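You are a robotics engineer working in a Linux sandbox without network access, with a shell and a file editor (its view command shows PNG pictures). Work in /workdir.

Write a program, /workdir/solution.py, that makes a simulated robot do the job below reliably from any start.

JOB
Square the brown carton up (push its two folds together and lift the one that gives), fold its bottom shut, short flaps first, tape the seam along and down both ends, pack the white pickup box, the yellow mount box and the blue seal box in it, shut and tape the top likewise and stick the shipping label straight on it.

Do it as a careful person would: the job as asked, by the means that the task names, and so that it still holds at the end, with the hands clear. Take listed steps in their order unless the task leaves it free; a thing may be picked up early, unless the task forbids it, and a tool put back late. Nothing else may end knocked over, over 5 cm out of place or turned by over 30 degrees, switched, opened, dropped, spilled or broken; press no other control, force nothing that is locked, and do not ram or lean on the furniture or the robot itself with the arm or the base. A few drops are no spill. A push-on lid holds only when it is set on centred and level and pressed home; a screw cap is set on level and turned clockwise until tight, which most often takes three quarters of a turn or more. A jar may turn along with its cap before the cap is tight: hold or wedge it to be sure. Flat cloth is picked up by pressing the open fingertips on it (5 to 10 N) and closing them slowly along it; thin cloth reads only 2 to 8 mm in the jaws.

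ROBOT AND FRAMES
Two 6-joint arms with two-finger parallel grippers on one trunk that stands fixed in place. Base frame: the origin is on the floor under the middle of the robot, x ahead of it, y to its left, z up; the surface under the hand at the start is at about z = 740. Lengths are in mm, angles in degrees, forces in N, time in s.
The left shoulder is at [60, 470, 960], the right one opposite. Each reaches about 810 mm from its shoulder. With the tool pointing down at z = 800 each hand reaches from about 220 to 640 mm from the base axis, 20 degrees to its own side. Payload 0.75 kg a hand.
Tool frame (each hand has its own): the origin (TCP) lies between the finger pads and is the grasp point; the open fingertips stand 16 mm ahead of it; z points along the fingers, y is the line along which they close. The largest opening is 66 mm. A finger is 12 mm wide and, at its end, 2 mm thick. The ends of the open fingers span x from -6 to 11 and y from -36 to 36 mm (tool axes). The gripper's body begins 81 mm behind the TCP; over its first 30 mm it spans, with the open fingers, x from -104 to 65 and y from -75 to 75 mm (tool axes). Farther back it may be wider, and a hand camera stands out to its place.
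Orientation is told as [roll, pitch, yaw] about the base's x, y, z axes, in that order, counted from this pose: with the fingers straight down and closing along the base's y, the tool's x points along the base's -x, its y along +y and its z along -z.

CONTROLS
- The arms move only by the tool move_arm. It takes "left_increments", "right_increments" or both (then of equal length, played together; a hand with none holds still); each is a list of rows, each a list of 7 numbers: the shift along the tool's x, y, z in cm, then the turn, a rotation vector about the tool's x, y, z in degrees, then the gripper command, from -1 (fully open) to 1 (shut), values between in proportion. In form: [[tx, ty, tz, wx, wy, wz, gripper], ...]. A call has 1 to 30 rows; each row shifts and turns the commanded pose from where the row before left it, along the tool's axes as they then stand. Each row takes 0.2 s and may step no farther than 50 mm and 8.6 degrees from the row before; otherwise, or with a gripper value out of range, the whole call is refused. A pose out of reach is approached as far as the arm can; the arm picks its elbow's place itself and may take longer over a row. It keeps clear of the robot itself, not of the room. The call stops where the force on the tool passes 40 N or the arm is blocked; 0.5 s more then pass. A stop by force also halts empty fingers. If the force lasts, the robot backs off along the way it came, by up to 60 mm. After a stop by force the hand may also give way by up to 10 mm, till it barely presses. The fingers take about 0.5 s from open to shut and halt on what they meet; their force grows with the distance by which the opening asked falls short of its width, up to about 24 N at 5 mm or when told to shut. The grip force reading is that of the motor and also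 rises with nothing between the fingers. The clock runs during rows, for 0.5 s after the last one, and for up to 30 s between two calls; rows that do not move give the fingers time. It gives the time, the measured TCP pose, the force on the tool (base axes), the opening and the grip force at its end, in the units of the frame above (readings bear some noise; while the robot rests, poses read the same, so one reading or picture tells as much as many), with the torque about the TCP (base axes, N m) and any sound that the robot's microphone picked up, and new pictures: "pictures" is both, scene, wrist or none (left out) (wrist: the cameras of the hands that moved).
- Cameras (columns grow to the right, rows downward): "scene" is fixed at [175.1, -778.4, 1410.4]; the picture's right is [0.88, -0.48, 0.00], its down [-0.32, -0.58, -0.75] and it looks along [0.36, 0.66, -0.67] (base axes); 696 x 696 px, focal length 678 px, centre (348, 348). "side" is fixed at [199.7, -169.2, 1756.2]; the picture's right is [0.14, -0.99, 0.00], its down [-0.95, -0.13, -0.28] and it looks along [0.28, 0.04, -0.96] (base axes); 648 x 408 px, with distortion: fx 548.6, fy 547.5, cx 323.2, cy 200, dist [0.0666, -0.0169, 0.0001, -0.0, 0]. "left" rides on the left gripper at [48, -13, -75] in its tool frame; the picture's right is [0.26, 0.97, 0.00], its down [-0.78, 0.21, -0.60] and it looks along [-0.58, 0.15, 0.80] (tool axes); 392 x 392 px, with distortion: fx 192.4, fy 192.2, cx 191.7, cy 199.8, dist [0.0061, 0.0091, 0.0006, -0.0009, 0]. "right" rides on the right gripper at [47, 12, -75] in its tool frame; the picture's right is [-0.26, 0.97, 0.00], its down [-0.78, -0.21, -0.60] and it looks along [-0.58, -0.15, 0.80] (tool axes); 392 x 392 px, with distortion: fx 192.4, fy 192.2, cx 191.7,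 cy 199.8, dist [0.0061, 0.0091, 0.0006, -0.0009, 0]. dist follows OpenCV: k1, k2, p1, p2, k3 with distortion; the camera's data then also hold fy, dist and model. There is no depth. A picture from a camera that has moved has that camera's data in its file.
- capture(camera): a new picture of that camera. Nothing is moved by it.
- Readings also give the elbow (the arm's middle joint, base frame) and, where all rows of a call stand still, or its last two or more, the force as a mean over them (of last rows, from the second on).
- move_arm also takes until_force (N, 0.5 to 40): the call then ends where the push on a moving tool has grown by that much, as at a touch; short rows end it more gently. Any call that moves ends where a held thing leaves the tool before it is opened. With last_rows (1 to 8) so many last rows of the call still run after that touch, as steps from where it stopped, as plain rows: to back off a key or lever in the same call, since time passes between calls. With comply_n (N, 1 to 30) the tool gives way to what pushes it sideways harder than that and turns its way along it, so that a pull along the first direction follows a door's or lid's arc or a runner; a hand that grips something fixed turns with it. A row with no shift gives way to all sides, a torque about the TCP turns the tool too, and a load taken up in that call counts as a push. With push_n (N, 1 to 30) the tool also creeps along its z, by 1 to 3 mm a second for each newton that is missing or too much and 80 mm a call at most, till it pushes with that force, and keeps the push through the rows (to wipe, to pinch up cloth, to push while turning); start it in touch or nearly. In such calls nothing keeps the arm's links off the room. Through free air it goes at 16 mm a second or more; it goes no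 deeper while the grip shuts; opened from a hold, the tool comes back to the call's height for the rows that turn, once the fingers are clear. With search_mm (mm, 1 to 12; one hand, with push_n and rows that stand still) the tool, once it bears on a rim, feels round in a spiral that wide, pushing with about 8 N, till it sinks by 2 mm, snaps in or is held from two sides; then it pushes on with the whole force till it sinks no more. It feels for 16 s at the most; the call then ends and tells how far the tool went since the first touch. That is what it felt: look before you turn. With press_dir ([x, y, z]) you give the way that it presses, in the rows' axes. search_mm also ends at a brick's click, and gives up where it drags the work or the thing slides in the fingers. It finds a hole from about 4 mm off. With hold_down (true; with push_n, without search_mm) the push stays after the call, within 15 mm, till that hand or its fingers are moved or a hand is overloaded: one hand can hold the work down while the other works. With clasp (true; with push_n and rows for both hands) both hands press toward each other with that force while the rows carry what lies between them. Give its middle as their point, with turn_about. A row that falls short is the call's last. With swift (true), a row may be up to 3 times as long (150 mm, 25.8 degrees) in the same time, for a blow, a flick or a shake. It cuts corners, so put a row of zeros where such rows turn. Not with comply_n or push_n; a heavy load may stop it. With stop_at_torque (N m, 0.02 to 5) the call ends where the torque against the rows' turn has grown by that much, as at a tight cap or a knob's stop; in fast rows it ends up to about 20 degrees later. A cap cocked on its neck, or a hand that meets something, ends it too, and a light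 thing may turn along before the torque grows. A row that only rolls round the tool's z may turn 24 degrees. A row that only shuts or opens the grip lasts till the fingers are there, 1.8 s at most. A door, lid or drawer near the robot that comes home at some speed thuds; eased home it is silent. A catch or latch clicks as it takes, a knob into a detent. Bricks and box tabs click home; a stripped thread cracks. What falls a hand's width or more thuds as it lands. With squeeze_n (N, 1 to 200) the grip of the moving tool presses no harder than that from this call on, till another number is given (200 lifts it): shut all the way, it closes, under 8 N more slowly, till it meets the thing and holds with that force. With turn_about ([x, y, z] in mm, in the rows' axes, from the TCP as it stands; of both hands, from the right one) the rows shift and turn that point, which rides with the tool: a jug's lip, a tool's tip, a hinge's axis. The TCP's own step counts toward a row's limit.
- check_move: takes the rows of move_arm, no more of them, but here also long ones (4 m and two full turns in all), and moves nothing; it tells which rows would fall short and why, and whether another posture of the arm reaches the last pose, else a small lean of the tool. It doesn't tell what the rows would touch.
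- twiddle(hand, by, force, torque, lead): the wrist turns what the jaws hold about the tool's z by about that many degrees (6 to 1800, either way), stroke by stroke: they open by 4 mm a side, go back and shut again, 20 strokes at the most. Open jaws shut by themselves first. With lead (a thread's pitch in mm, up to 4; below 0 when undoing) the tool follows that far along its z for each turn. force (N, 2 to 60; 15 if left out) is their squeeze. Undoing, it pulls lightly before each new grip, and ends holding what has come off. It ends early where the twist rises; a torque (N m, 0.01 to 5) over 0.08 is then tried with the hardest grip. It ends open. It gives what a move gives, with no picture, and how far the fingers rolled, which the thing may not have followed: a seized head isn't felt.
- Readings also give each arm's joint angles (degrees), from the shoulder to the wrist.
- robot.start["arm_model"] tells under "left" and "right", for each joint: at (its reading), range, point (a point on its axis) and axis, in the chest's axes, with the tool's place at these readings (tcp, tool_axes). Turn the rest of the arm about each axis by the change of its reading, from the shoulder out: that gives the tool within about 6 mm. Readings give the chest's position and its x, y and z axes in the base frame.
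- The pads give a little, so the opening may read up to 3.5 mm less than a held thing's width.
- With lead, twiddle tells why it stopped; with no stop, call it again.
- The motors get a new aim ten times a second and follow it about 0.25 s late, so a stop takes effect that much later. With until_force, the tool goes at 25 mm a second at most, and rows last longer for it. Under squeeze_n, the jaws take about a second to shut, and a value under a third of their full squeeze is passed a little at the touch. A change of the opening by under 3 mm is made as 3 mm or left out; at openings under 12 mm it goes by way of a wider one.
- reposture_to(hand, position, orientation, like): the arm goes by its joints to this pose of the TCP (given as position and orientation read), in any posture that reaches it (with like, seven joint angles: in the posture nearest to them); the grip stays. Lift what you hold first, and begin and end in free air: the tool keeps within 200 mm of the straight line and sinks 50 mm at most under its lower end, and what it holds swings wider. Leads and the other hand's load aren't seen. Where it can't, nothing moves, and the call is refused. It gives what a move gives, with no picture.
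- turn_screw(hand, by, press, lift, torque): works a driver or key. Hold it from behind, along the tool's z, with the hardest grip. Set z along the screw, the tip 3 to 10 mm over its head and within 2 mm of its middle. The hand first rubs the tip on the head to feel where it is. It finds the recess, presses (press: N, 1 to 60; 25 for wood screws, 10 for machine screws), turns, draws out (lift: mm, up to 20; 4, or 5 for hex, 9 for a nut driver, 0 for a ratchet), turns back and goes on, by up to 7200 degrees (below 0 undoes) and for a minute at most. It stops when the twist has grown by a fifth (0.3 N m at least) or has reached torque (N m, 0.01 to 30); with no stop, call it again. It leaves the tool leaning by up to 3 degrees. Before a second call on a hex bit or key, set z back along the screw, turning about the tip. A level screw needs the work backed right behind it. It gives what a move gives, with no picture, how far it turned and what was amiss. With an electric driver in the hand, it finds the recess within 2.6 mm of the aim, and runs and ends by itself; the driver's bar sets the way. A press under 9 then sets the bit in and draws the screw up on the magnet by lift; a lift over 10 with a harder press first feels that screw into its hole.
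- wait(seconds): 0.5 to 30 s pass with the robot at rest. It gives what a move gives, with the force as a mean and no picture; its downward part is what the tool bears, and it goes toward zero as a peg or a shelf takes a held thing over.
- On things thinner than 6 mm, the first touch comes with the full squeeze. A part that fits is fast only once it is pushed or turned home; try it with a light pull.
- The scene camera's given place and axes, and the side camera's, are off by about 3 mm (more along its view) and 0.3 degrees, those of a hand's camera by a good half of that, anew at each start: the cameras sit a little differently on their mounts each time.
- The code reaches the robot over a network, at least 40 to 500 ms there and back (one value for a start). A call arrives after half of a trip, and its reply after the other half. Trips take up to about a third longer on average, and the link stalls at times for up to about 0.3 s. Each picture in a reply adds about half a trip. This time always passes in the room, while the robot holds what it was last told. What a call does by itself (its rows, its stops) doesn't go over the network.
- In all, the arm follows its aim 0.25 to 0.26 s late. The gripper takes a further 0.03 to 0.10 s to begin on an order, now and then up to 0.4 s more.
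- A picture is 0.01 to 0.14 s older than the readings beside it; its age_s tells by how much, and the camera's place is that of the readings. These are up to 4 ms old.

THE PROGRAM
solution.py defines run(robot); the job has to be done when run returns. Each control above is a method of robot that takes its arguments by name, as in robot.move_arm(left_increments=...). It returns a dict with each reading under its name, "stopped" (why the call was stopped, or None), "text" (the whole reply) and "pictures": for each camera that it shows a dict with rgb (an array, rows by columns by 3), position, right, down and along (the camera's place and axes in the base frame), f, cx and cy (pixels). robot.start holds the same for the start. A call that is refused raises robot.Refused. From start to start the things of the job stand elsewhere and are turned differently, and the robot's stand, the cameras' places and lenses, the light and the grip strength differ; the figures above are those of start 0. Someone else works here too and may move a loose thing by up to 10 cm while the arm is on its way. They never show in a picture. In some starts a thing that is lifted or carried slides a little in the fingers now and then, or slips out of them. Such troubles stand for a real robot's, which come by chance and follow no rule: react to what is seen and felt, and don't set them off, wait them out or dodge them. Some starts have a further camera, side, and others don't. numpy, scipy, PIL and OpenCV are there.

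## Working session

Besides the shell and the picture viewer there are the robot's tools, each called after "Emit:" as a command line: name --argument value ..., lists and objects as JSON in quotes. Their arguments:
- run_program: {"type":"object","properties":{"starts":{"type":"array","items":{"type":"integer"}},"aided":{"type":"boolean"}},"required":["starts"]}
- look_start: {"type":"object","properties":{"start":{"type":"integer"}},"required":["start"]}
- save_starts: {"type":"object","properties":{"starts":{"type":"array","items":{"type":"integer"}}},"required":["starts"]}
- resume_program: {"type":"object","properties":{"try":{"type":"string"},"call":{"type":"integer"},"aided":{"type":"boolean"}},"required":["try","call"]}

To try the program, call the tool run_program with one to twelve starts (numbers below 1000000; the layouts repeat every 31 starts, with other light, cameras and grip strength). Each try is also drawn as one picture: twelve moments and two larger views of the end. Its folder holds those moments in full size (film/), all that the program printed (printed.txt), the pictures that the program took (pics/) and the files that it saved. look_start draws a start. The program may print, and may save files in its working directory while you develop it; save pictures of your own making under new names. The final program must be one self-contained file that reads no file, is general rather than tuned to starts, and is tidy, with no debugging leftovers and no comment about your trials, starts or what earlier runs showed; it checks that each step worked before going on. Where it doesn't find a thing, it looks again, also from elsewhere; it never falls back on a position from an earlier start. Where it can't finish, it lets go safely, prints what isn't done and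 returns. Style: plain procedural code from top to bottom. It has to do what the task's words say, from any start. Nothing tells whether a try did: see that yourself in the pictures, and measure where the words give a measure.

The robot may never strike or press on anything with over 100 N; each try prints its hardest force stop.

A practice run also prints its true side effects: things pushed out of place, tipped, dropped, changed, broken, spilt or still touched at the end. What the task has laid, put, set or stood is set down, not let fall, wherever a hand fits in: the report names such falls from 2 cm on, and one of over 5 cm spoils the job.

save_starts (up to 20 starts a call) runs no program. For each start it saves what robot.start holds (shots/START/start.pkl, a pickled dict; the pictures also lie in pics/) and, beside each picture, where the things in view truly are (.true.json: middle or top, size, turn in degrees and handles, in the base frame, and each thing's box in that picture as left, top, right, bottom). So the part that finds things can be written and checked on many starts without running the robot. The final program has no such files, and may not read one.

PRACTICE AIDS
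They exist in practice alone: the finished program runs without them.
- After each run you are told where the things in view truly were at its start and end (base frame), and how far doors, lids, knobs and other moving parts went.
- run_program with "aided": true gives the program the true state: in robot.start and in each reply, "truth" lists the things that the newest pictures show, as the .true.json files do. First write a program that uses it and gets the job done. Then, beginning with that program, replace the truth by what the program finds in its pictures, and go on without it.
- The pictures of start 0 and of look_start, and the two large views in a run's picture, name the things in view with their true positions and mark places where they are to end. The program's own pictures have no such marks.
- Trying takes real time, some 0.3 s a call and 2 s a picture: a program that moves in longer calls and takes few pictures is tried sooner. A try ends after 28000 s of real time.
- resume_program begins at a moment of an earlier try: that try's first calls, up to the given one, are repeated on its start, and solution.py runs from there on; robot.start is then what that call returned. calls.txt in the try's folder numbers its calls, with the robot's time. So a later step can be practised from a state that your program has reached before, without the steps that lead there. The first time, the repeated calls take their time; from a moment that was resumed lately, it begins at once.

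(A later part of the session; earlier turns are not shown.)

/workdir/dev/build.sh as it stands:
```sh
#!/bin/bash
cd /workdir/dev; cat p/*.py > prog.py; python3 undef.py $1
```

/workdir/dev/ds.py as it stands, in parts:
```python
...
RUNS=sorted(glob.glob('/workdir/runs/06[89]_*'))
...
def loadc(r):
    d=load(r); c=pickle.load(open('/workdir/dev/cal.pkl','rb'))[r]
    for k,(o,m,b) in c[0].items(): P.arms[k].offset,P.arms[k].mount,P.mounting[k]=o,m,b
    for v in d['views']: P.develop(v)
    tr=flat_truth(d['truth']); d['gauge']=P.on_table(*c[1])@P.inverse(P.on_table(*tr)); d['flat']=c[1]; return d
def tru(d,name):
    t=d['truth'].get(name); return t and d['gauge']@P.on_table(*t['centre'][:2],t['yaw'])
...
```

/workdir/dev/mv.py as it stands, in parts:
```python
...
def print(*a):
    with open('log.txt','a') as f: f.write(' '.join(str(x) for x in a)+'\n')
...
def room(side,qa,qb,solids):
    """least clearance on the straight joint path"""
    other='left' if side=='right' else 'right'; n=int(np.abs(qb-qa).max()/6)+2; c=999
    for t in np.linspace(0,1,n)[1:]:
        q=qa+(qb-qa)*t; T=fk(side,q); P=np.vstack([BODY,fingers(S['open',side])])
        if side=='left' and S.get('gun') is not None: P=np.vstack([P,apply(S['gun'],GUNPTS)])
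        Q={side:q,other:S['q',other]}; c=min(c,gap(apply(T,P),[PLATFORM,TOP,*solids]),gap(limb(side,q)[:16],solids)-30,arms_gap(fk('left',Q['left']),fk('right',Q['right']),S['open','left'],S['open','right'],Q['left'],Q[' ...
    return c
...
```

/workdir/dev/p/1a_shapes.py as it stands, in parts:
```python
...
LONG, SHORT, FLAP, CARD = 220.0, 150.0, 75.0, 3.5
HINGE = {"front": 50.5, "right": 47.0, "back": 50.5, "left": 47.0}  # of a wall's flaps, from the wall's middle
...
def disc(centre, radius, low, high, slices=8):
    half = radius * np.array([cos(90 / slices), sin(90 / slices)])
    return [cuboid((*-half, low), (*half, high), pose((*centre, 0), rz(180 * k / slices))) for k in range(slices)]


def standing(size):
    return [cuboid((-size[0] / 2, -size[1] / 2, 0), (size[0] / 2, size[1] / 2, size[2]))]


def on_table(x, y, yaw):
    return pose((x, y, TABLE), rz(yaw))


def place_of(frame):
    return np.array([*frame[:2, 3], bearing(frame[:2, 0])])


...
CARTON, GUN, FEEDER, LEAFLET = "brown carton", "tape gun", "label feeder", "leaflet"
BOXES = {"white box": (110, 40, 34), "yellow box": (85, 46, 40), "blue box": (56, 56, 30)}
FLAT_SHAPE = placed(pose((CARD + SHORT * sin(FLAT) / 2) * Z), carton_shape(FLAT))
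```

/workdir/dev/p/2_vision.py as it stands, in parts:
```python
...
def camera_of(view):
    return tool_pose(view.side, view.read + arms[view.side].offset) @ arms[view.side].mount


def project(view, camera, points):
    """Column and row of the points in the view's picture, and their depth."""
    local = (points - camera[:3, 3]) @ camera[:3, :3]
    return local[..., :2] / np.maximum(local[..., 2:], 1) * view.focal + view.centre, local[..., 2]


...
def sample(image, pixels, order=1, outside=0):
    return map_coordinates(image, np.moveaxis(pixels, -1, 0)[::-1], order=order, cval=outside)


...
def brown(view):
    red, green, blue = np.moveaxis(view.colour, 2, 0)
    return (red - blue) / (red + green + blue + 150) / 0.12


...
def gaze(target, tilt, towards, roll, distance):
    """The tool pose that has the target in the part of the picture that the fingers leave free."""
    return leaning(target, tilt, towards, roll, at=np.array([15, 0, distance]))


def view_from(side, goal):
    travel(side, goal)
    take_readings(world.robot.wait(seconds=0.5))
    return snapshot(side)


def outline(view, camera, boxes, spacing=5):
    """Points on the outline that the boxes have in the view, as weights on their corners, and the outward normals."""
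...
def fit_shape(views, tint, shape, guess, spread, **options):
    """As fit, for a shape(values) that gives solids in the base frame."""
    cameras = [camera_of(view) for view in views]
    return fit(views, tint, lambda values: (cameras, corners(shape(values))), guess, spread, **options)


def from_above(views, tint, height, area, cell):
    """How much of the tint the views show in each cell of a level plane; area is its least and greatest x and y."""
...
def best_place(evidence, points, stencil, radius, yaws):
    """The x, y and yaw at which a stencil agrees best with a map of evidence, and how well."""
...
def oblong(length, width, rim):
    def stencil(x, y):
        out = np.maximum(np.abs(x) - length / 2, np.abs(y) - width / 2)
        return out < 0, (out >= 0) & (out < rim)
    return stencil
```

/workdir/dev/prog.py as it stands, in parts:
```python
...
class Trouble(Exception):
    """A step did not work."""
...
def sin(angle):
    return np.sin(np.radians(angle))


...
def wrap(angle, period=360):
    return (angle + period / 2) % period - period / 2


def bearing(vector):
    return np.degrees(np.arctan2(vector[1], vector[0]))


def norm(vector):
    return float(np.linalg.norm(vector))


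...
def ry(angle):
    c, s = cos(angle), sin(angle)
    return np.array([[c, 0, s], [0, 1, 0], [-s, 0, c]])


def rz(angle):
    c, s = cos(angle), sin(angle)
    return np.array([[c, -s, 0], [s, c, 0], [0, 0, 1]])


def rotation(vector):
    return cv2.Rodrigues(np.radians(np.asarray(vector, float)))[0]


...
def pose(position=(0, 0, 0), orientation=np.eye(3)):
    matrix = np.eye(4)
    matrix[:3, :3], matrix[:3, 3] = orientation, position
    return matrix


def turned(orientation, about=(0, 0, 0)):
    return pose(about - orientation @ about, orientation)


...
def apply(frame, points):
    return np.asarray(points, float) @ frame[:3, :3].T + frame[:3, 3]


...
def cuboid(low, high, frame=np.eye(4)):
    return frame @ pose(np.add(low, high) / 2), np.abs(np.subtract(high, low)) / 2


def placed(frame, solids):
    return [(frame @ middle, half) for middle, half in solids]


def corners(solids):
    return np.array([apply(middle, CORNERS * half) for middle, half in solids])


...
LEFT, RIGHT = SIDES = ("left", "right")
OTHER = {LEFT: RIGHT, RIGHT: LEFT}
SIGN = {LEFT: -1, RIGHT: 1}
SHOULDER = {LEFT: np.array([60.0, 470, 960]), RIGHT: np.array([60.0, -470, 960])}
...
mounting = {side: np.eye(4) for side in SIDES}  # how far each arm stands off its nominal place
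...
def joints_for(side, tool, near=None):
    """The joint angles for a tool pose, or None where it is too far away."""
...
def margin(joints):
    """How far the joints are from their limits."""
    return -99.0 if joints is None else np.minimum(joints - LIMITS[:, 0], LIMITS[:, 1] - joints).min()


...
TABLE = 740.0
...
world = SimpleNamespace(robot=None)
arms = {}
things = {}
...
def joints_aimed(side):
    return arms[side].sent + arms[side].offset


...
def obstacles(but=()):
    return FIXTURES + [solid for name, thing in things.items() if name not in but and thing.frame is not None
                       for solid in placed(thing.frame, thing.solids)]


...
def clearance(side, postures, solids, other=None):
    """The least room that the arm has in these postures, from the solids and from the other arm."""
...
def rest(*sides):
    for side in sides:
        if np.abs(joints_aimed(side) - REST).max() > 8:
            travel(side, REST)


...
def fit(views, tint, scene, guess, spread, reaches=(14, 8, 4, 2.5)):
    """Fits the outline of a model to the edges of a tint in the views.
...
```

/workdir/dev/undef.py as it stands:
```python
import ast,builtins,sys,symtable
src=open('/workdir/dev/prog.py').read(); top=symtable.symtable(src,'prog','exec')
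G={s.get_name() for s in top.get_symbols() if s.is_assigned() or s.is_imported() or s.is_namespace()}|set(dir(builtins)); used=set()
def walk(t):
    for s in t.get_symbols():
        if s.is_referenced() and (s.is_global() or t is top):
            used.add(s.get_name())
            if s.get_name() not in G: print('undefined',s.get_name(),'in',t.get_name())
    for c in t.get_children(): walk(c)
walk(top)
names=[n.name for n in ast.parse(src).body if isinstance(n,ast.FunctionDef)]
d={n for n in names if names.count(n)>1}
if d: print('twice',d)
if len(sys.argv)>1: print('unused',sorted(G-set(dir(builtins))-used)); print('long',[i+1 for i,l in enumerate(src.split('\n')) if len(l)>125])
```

View /tmp/a.png

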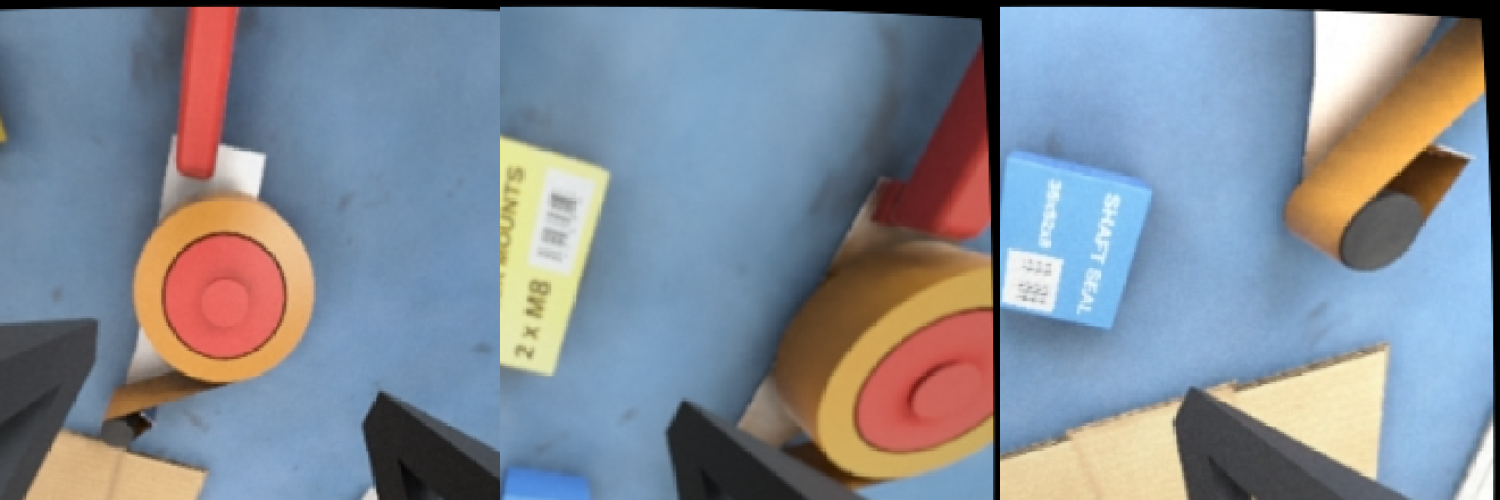

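```bash
cd /workdir/dev; cat >> p/1a_shapes.py <<'E'
LABEL = cuboid((-57, -38, 74.5), (57, 38, 75))
GUN_RED = disc((37, 7.5), 37.8, 52.5, 53.5) + [cuboid((-151, -31.5, 15), (-21.5, -9, 42))]
ROLLER, ROLLER_RADIUS = np.array([141.5, -50.5, 29]), 12.0
SHAPES = {
    GUN: disc((37, 7.5), 55, 0, 58, 4) + [cuboid((-153, -31, 14), (-22, -9, 44)), cuboid((-45, -40, 0), (125, 0, 4)),
                                          cuboid((90, -45, 0), (135, -20, 56)), *disc(ROLLER[:2], ROLLER_RADIUS, 0, 56, 2)],
    FEEDER: [cuboid((-33, -60, 0), (85, 60, 75)), LABEL],
    LEAFLET: [cuboid((0, -212, 0), (110, 212, 325), pose(orientation=ry(35))), cuboid((0, -212, 0), (195, 212, 20))],
    **{name: standing(size) for name, size in BOXES.items()}}

E
cat > p/3_survey.py <<'E'

# ---------------------------------------------------------------- finding the things

WORKSPACE = (130, -720), (800, 640)


def gun_stencil(x, y):
    out = np.minimum(np.hypot(x - 37, y - 7.5) - 38, np.maximum(np.abs(x + 86) - 65, np.abs(y + 20) - 12))
    return out < 0, (out >= 0) & (out < 14)


def leaflet_stencil(x, y):
    inside = (np.abs(x - 30) < 30) & (np.abs(y) < 210)
    return inside, (np.abs(x - 15) < 45) & (np.abs(y) < 240) & ~inside


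# Of each thing: its tint, the height and the stencil of that tint from above, the tinted solids and its turns.
LOOKS = {
    FEEDER: (white, 75, oblong(114, 76, 14), [LABEL], range(-90, 90, 5)),
    GUN: (red, 48, gun_stencil, GUN_RED, range(-180, 180, 4)),
    **{name: (tint, BOXES[name][2], oblong(*BOXES[name][:2], 12), SHAPES[name], range(-90, 90, 6))
       for name, tint in zip(BOXES, (white, yellow, blue))}}


def footprint(frame, solids):
    return cv2.convexHull(corners(placed(frame, solids)).reshape(-1, 3)[:, :2].astype(np.float32))[:, 0]


def blot(evidence, points, but=()):
    """The evidence without the cells on which known things stand."""
    evidence, cell = evidence.copy(), points[1, 0, 0] - points[0, 0, 0]
    for name, thing in things.items():
        if name not in but and thing.frame is not None:
            cells = (footprint(thing.frame, thing.solids) - points[0, 0, :2]) / cell
            cv2.fillConvexPoly(evidence, np.round(cells[:, ::-1]).astype(np.int32), 0)
    return evidence


def locate(name, views, area=WORKSPACE):
    """The frame of a thing that the views show within the area, or None."""
    tint, height, stencil, solids, yaws = LOOKS[name]
    evidence, points = from_above(views, tint, TABLE + height, area, 3)
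    place, merit = best_place(blot(evidence, points, [name]), points, stencil, 175 if name == GUN else 80, yaws)
    place, support, in_sight = fit_shape(views, tint, lambda values: placed(on_table(*values), solids), place,
                                         np.array([5, 5, 5]), reaches=(5, 3, 2.5))
    note(name, place, merit, support, in_sight)
    return on_table(*place) if merit > 0.25 and support > 0.4 and in_sight > 25 else None


def look_at(side, target, tilt, towards, distance, but=()):
    """A view of the target from about that direction and distance, in the handiest posture that has room."""
    solids, choice = obstacles(but), []
    for lean, turn, roll, back in product((0, 12, -12, 25), (0, 25, -25), range(-135, 181, 45), (0, 50)):
        joints = joints_for(side, gaze(target, tilt + lean, towards + turn, roll, distance + back))
        if margin(joints) > 6 and joints[2] > 15:
            cost = abs(lean) + abs(turn) * sin(abs(tilt)) + back / 4 + np.abs(joints - joints_aimed(side)).max() / 12
            choice.append((cost, joints))
    for _, joints in sorted(choice, key=lambda entry: entry[0]):
        if clearance(side, [joints], solids) > 30:
            return view_from(side, joints)
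    raise Trouble(f"the {side} hand finds no place to look from")


def side_of(point):
    return LEFT if point[1] > 0 else RIGHT


def sweep(side, spots):
    rest(OTHER[side])
    return [view_from(side, gaze(np.array([x, -SIGN[side] * y, TABLE]), tilt, 0, SIGN[side] * roll, 350))
            for x, y, tilt, roll in spots]


def survey():
    """Views of the whole table within reach."""
    spots = (240, 520, -10, 0), (420, 500, 8, 20), (620, 380, 25, 0), (460, 150, 15, 0), (250, 220, -8, -20)
    return sweep(LEFT, spots) + sweep(RIGHT, spots)


def second_survey():
    """Views of the table from elsewhere."""
    spots = (330, 600, 0, 80), (560, 520, 20, -70), (330, 380, 0, -80), (560, 220, 22, 60), (330, 90, 5, 70)
    return sweep(RIGHT, spots) + sweep(LEFT, spots)


def calibration_views(side, target, count=7):
    """Views of the target from postures that differ as much as they can."""
    rest(OTHER[side])
    solids, choice = obstacles(), []
    for tilt, turn, roll, distance in product((5, 25, 45), range(-60, 61, 30), range(-135, 181, 45), (190, 280)):
        joints = joints_for(side, gaze(target, tilt, bearing(target - SHOULDER[side]) + turn, roll, distance))
        if margin(joints) > 12 and joints[2] > 25 and joints[4] > 20 and clearance(side, [joints], solids) > 50:
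            choice.append(joints)
    weight, chosen = np.array([3, 3, 2, 1.2, 1.2, 0.6]), [np.median(choice, axis=0)]
    for _ in range(count):
        chosen.append(max(choice, key=lambda joints: min(norm((joints - other) * weight) for other in chosen)))
    return [view_from(side, joints) for joints in sorted(chosen[1:], key=lambda joints: joints[5])]


def spot_flat_carton(views):
    evidence, points = from_above(views, lambda view: 2 * brown(view) - 0.5, TABLE + 8, WORKSPACE, 8)
    place, merit = best_place(evidence, points, oblong(LONG + SHORT, 2 * (HINGE["front"] + FLAP), 40), 290, range(-180, 0, 4))
    return place if merit > 0.35 else None


def calibrate(views, place):
    """Finds the errors of the joints' readings and of the cameras' and arms' mounts from the flat carton's outline."""
    boxes = corners(FLAT_SHAPE)

    def scene(values):
        for side, own in zip(SIDES, values[3:].reshape(2, -1)):
            arms[side].offset, arms[side].mount = own[:6], arms[side].lens @ pose(own[6:9], rotation(own[9:12]))
            mounting[side] = pose(own[12:15]) @ turned(rotation([*own[15:], 0]), SHOULDER[side])
        return [camera_of(view) for view in views], apply(on_table(*values[:3]), boxes)

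    spread = np.array([25, 25, 6] + 2 * ([4] * 6 + [1.5] * 3 + [0.2] * 3 + [2.5] * 3 + [0.4] * 2))
    values, support, _ = fit(views, brown, scene, [*place] + [0] * 34, spread, reaches=(30, 20, 12, 6, 3, 2.5))
    scene(values)
    return values[:3], support


def slot_first(views, place):
    """The flat carton's place, turned so that the slots of its upper layer lie on the side of its negative x."""
    def dark(x):
        slots = apply(on_table(*place), [(x, y, 3 * CARD) for y in (-105, -90, -75, 75, 90, 105)])
        shades = []
        for view in views:
            pixels = project(view, camera_of(view), slots)[0]
            shades += list(sample(view.red, pixels)[sample(view.hidden, pixels, 0, 1) == 0])
        return -np.median(shades)
    return place if dark((SHORT - LONG) / 2) > dark((LONG - SHORT) / 2) else place + (0, 0, 180)


def find_table(views):
    """Notes the outline of the table's top, and the leaflet that stands on it."""
    evidence, points = from_above(views, tabletop, TABLE, ((100, -800), (880, 800)), 5)
    top = cv2.morphologyEx((evidence > 0.5).astype(np.uint8), cv2.MORPH_OPEN, np.ones((5, 5), np.uint8))
    _, parts, sizes, _ = cv2.connectedComponentsWithStats(top)
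    top = np.isin(parts, 1 + np.flatnonzero(sizes[1:, cv2.CC_STAT_AREA] > 1500))
    world.table = cv2.convexHull(points[top][:, :2].astype(np.float32))
    covered = np.zeros(top.shape)
    cv2.fillConvexPoly(covered, cv2.convexHull(np.argwhere(top)[:, ::-1].astype(np.int32)), 1)
    place, merit = best_place(blot(covered * (1 - evidence), points), points, leaflet_stencil, 250, range(-40, 41, 2))
    note(LEAFLET, place, merit)
    if merit > 0.6:
        things[LEAFLET] = SimpleNamespace(frame=on_table(*place), solids=SHAPES[LEAFLET])


def inside_table(point):
    return cv2.pointPolygonTest(world.table, (float(point[0]), float(point[1])), True)


def note(*values):
    pass

E
./build.sh; cat > t_find.py <<'E'
from ds import *
N={P.FEEDER:'shipping label',P.GUN:'red tape gun','white box':'white pickup box','yellow box':'yellow mount box','blue box':'blue seal box'}
L={}
P.note=lambda n,*a:L.__setitem__(n,a)
for r in RUNS:
    d=loadc(r); V=[v for v in d['views'] if v.tag in('survey','cal')]; t=time.time()
    pl=P.slot_first(V,d['flat']); assert abs(P.slot_first(V,d['flat']+[0,0,-180])[2]-pl[2])<1e-6; P.things[P.CARTON]=P.SimpleNamespace(frame=P.on_table(*pl),solids=P.FLAT_SHAPE); P.find_table(V)
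    lf=tru(d,'leaflet'); s=r[-7:]+' yaw %d edge %d leaf %s %.2f'%(pl[2],400-P.inside_table((400,-100)),L['leaflet'][0]-(P.place_of(lf@P.pose([0,-96,0],P.rz(90))) if lf is not None else 0),L['leaflet'][1]); h='      hover'
    def res(n):
        p,m,su,k=L[n]; e=p-P.place_of(tru(d,N[n])); e[2]=P.wrap(e[2]-90*(n==P.FEEDER),360 if n==P.GUN else 90 if 'blue' in n else 180); return ' | %s %s %.2f %.2f %d'%(n[:2],e.round().astype(int),m,su,k)
    for n in N:
        F=P.locate(n,V); s+=res(n); P.things[n]=P.SimpleNamespace(frame=F,solids=P.SHAPES[n])
    for n in N:
        c=tru(d,N[n])[:2,3]; P.locate(n,[v for v in d['views'] if v.tag==N[n]],(c-220,c+220)); h+=res(n)
    print(s,'%.1f'%(time.time()-t)); print(h)
E
python3 t_find.py
```

```text
start21 yaw -178 edge 190 leaf [ 650. -145.    0.] 0.86 | la [-2  0  0] 0.82 0.92 1157 | ta [ 4  0 -1] 0.73 0.47 693 | wh [-2  1  0] 0.75 0.81 634 | ye [-18 -10 -86] 0.51 0.30 565 | bl [ 2  1 -1] 0.73 0.49 251 3.4
      hover | la [-2  0  0] 0.82 0.96 148 | ta [ 4 -1 -1] 0.65 0.93 92 | wh [-2  0  0] 0.84 1.00 63 | ye [ 2 -1  0] 0.72 0.95 74 | bl [1 0 0] 0.70 0.98 60
_start9 yaw -87 edge 231 leaf [ 0.  -4.  -0.8] 0.81 | la [-1 -1  0] 0.78 0.92 752 | ta [ 5  0 -1] 0.65 0.64 592 | wh [-1  1  0] 0.70 0.91 581 | ye [ 3  1 -1] 0.43 0.68 519 | bl [ 2  0 -1] 0.58 0.51 448 3.3
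      hover | la [-1  0  0] 0.88 1.00 148 | ta [ 4  0 -1] 0.65 0.99 107 | wh [-2  1  0] 0.89 0.99 78 | ye [2 0 0] 0.67 0.90 70 | bl [ 1  0 -1] 0.62 1.00 58
_start0 yaw -75 edge 325 leaf [-120.3  527.4   -7.3] 0.72 | la [4 1 1] 0.79 0.95 820 | ta [-23  -1   0] 0.26 0.22 693 | wh [3 0 0] 0.72 0.88 713 | ye [-3  0  1] 0.51 0.72 403 | bl [-2  0  1] 0.67 0.69 344 3.1
      hover | la [3 1 1] 0.84 0.89 148 | ta [-220 -220 -100] 0.00 0.00 0 | wh [3 1 0] 0.87 1.00 66 | ye [-4 -1  1] 0.70 0.96 82 | bl [-1  0  1] 0.68 0.78 58
start12 yaw -111 edge 235 leaf [0.6 0.9 1. ] 0.85 | la [-1 -1  0] 0.68 0.86 750 | ta [2 1 0] 0.63 0.70 545 | wh [-1  1  0] 0.74 0.86 489 | ye [-4 -7 18] 0.45 0.26 394 | bl [-1  0  0] 0.50 0.69 426 3.1
      hover | la [-1  1  0] 0.85 1.00 148 | ta [3 1 0] 0.68 0.91 105 | wh [-1  1  0] 0.86 0.97 66 | ye [-1  0  0] 0.69 0.96 75 | bl [0 0 0] 0.42 0.98 59
start15 yaw -94 edge 181 leaf [ 0.1  0.2 -0.1] 0.88 | la [1 1 1] 0.84 0.96 1114 | ta [-1  1  0] 0.67 0.47 749 | wh [2 0 0] 0.74 0.84 534 | ye [-8 -1 12] 0.40 0.34 473 | bl [-2  0  0] 0.45 0.37 415 3.0
      hover | la [-1  0  1] 0.86 1.00 148 | ta [ 0  2 -1] 0.68 0.94 115 | wh [0 1 0] 0.84 1.00 63 | ye [-3 -1  1] 0.64 0.87 70 | bl [-2  0  0] 0.75 0.98 58
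start20 yaw -74 edge 180 leaf [ 3.1  3.6 -0.8] 0.89 | la [0 0 0] 0.65 0.93 1112 | ta [3 1 0] 0.68 0.59 679 | wh [ 2 -1  0] 0.52 0.48 622 | ye [0 1 0] 0.54 0.64 520 | bl [ 1  0 -1] 0.55 0.53 426 3.2
      hover | la [ 0 -1  0] 0.82 0.97 148 | ta [3 1 0] 0.64 0.95 104 | wh [ 1 -1  1] 0.85 0.99 73 | ye [ 0 -1  0] 0.72 0.99 71 | bl [2 1 0] 0.65 0.95 58
start25 yaw -71 edge 226 leaf [ 7.7 21.1 -0.5] 0.81 | la [ 2 -1  0] 0.76 0.98 809 | ta [1 3 0] 0.62 0.71 803 | wh [ 0 -1  0] 0.79 0.63 664 | ye [-2  3  0] 0.54 0.64 438 | bl [0 2 0] 0.65 0.52 406 3.3
      hover | la [-2 -1  0] 0.84 0.97 148 | ta [0 3 0] 0.61 0.90 96 | wh [-1  0  0] 0.84 1.00 71 | ye [-3  3  0] 0.73 0.92 98 | bl [-1  1  0] 0.58 0.97 58
start30 yaw -90 edge 285 leaf [ 740. -195.    0.] 0.83 | la [1 0 0] 0.80 0.90 975 | ta [1 0 0] 0.61 0.61 913 | wh [1 0 1] 0.69 0.90 632 | ye [ 0 -1  0] 0.57 0.73 393 | bl [0 0 1] 0.68 0.68 309 2.8
      hover | la [1 0 0] 0.88 1.00 148 | ta [ 2  1 -1] 0.68 0.94 106 | wh [1 0 1] 0.88 0.98 66 | ye [ 0 -1  0] 0.71 0.93 72 | bl [-1  0  0] 0.75 0.98 58
_start4 yaw -112 edge 180 leaf [-2.3 -1.6  0. ] 0.81 | la [-1  2 -1] 0.73 0.75 921 | ta [3 0 0] 0.72 0.56 879 | wh [0 2 0] 0.61 0.91 633 | ye [ 0  1 -1] 0.56 0.58 328 | bl [ 1  1 -1] 0.69 0.79 520 2.7
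      hover | la [-1  0 -1] 0.88 0.99 148 | ta [4 1 0] 0.69 0.93 109 | wh [-1  2  0] 0.87 0.87 69 | ye [2 1 0] 0.72 1.00 77 | bl [1 2 0] 0.70 0.97 59
_start8 yaw -80 edge 330 leaf [0.4 0.3 1.5] 0.69 | la [3 2 0] 0.55 0.81 823 | ta [-5  0  7] 0.51 0.67 696 | wh [3 0 1] 0.61 0.79 492 | ye [-27   4 -68] 0.37 0.18 372 | bl [-1  0  1] 0.61 0.80 401 2.8
      hover | la [2 2 0] 0.88 0.98 148 | ta [-2  4 -1] 0.58 0.94 83 | wh [2 0 1] 0.89 1.00 63 | ye [-4  1  1] 0.75 0.94 80 | bl [-3  0  0] 0.70 1.00 58
```

```bash
cd /workdir; ls; ls dev dev/p; wc -l dev/p/*.py; cat dev/build.sh
```

```text
dev
pics
runs
shots
solution.py
start0
dev:
__pycache__
base.py
build.sh
cal.pkl
cal1.pkl
cal1.py
cal2.py
cal3.py
col.py
dry.py
ds.py
ed.py
fr.py
gun.py
h.py
kt.py
l
lay.py
mock.py
mont.py
mv.py
p
prog.py
t_cal.py
t_col.py
t_find.py
t_gun.py
t_model.py
t_model2.py
top.py
tp.py
undef.py
vis.py

dev/p:
0_geometry.py
1_0motion.py
1a_shapes.py
2_vision.py
3_survey.py
  239 dev/p/0_geometry.py
  206 dev/p/1_0motion.py
   57 dev/p/1a_shapes.py
  224 dev/p/2_vision.py
  155 dev/p/3_survey.py
  881 total
#!/bin/bash
cd /workdir/dev; cat p/*.py > prog.py; python3 undef.py $1
```

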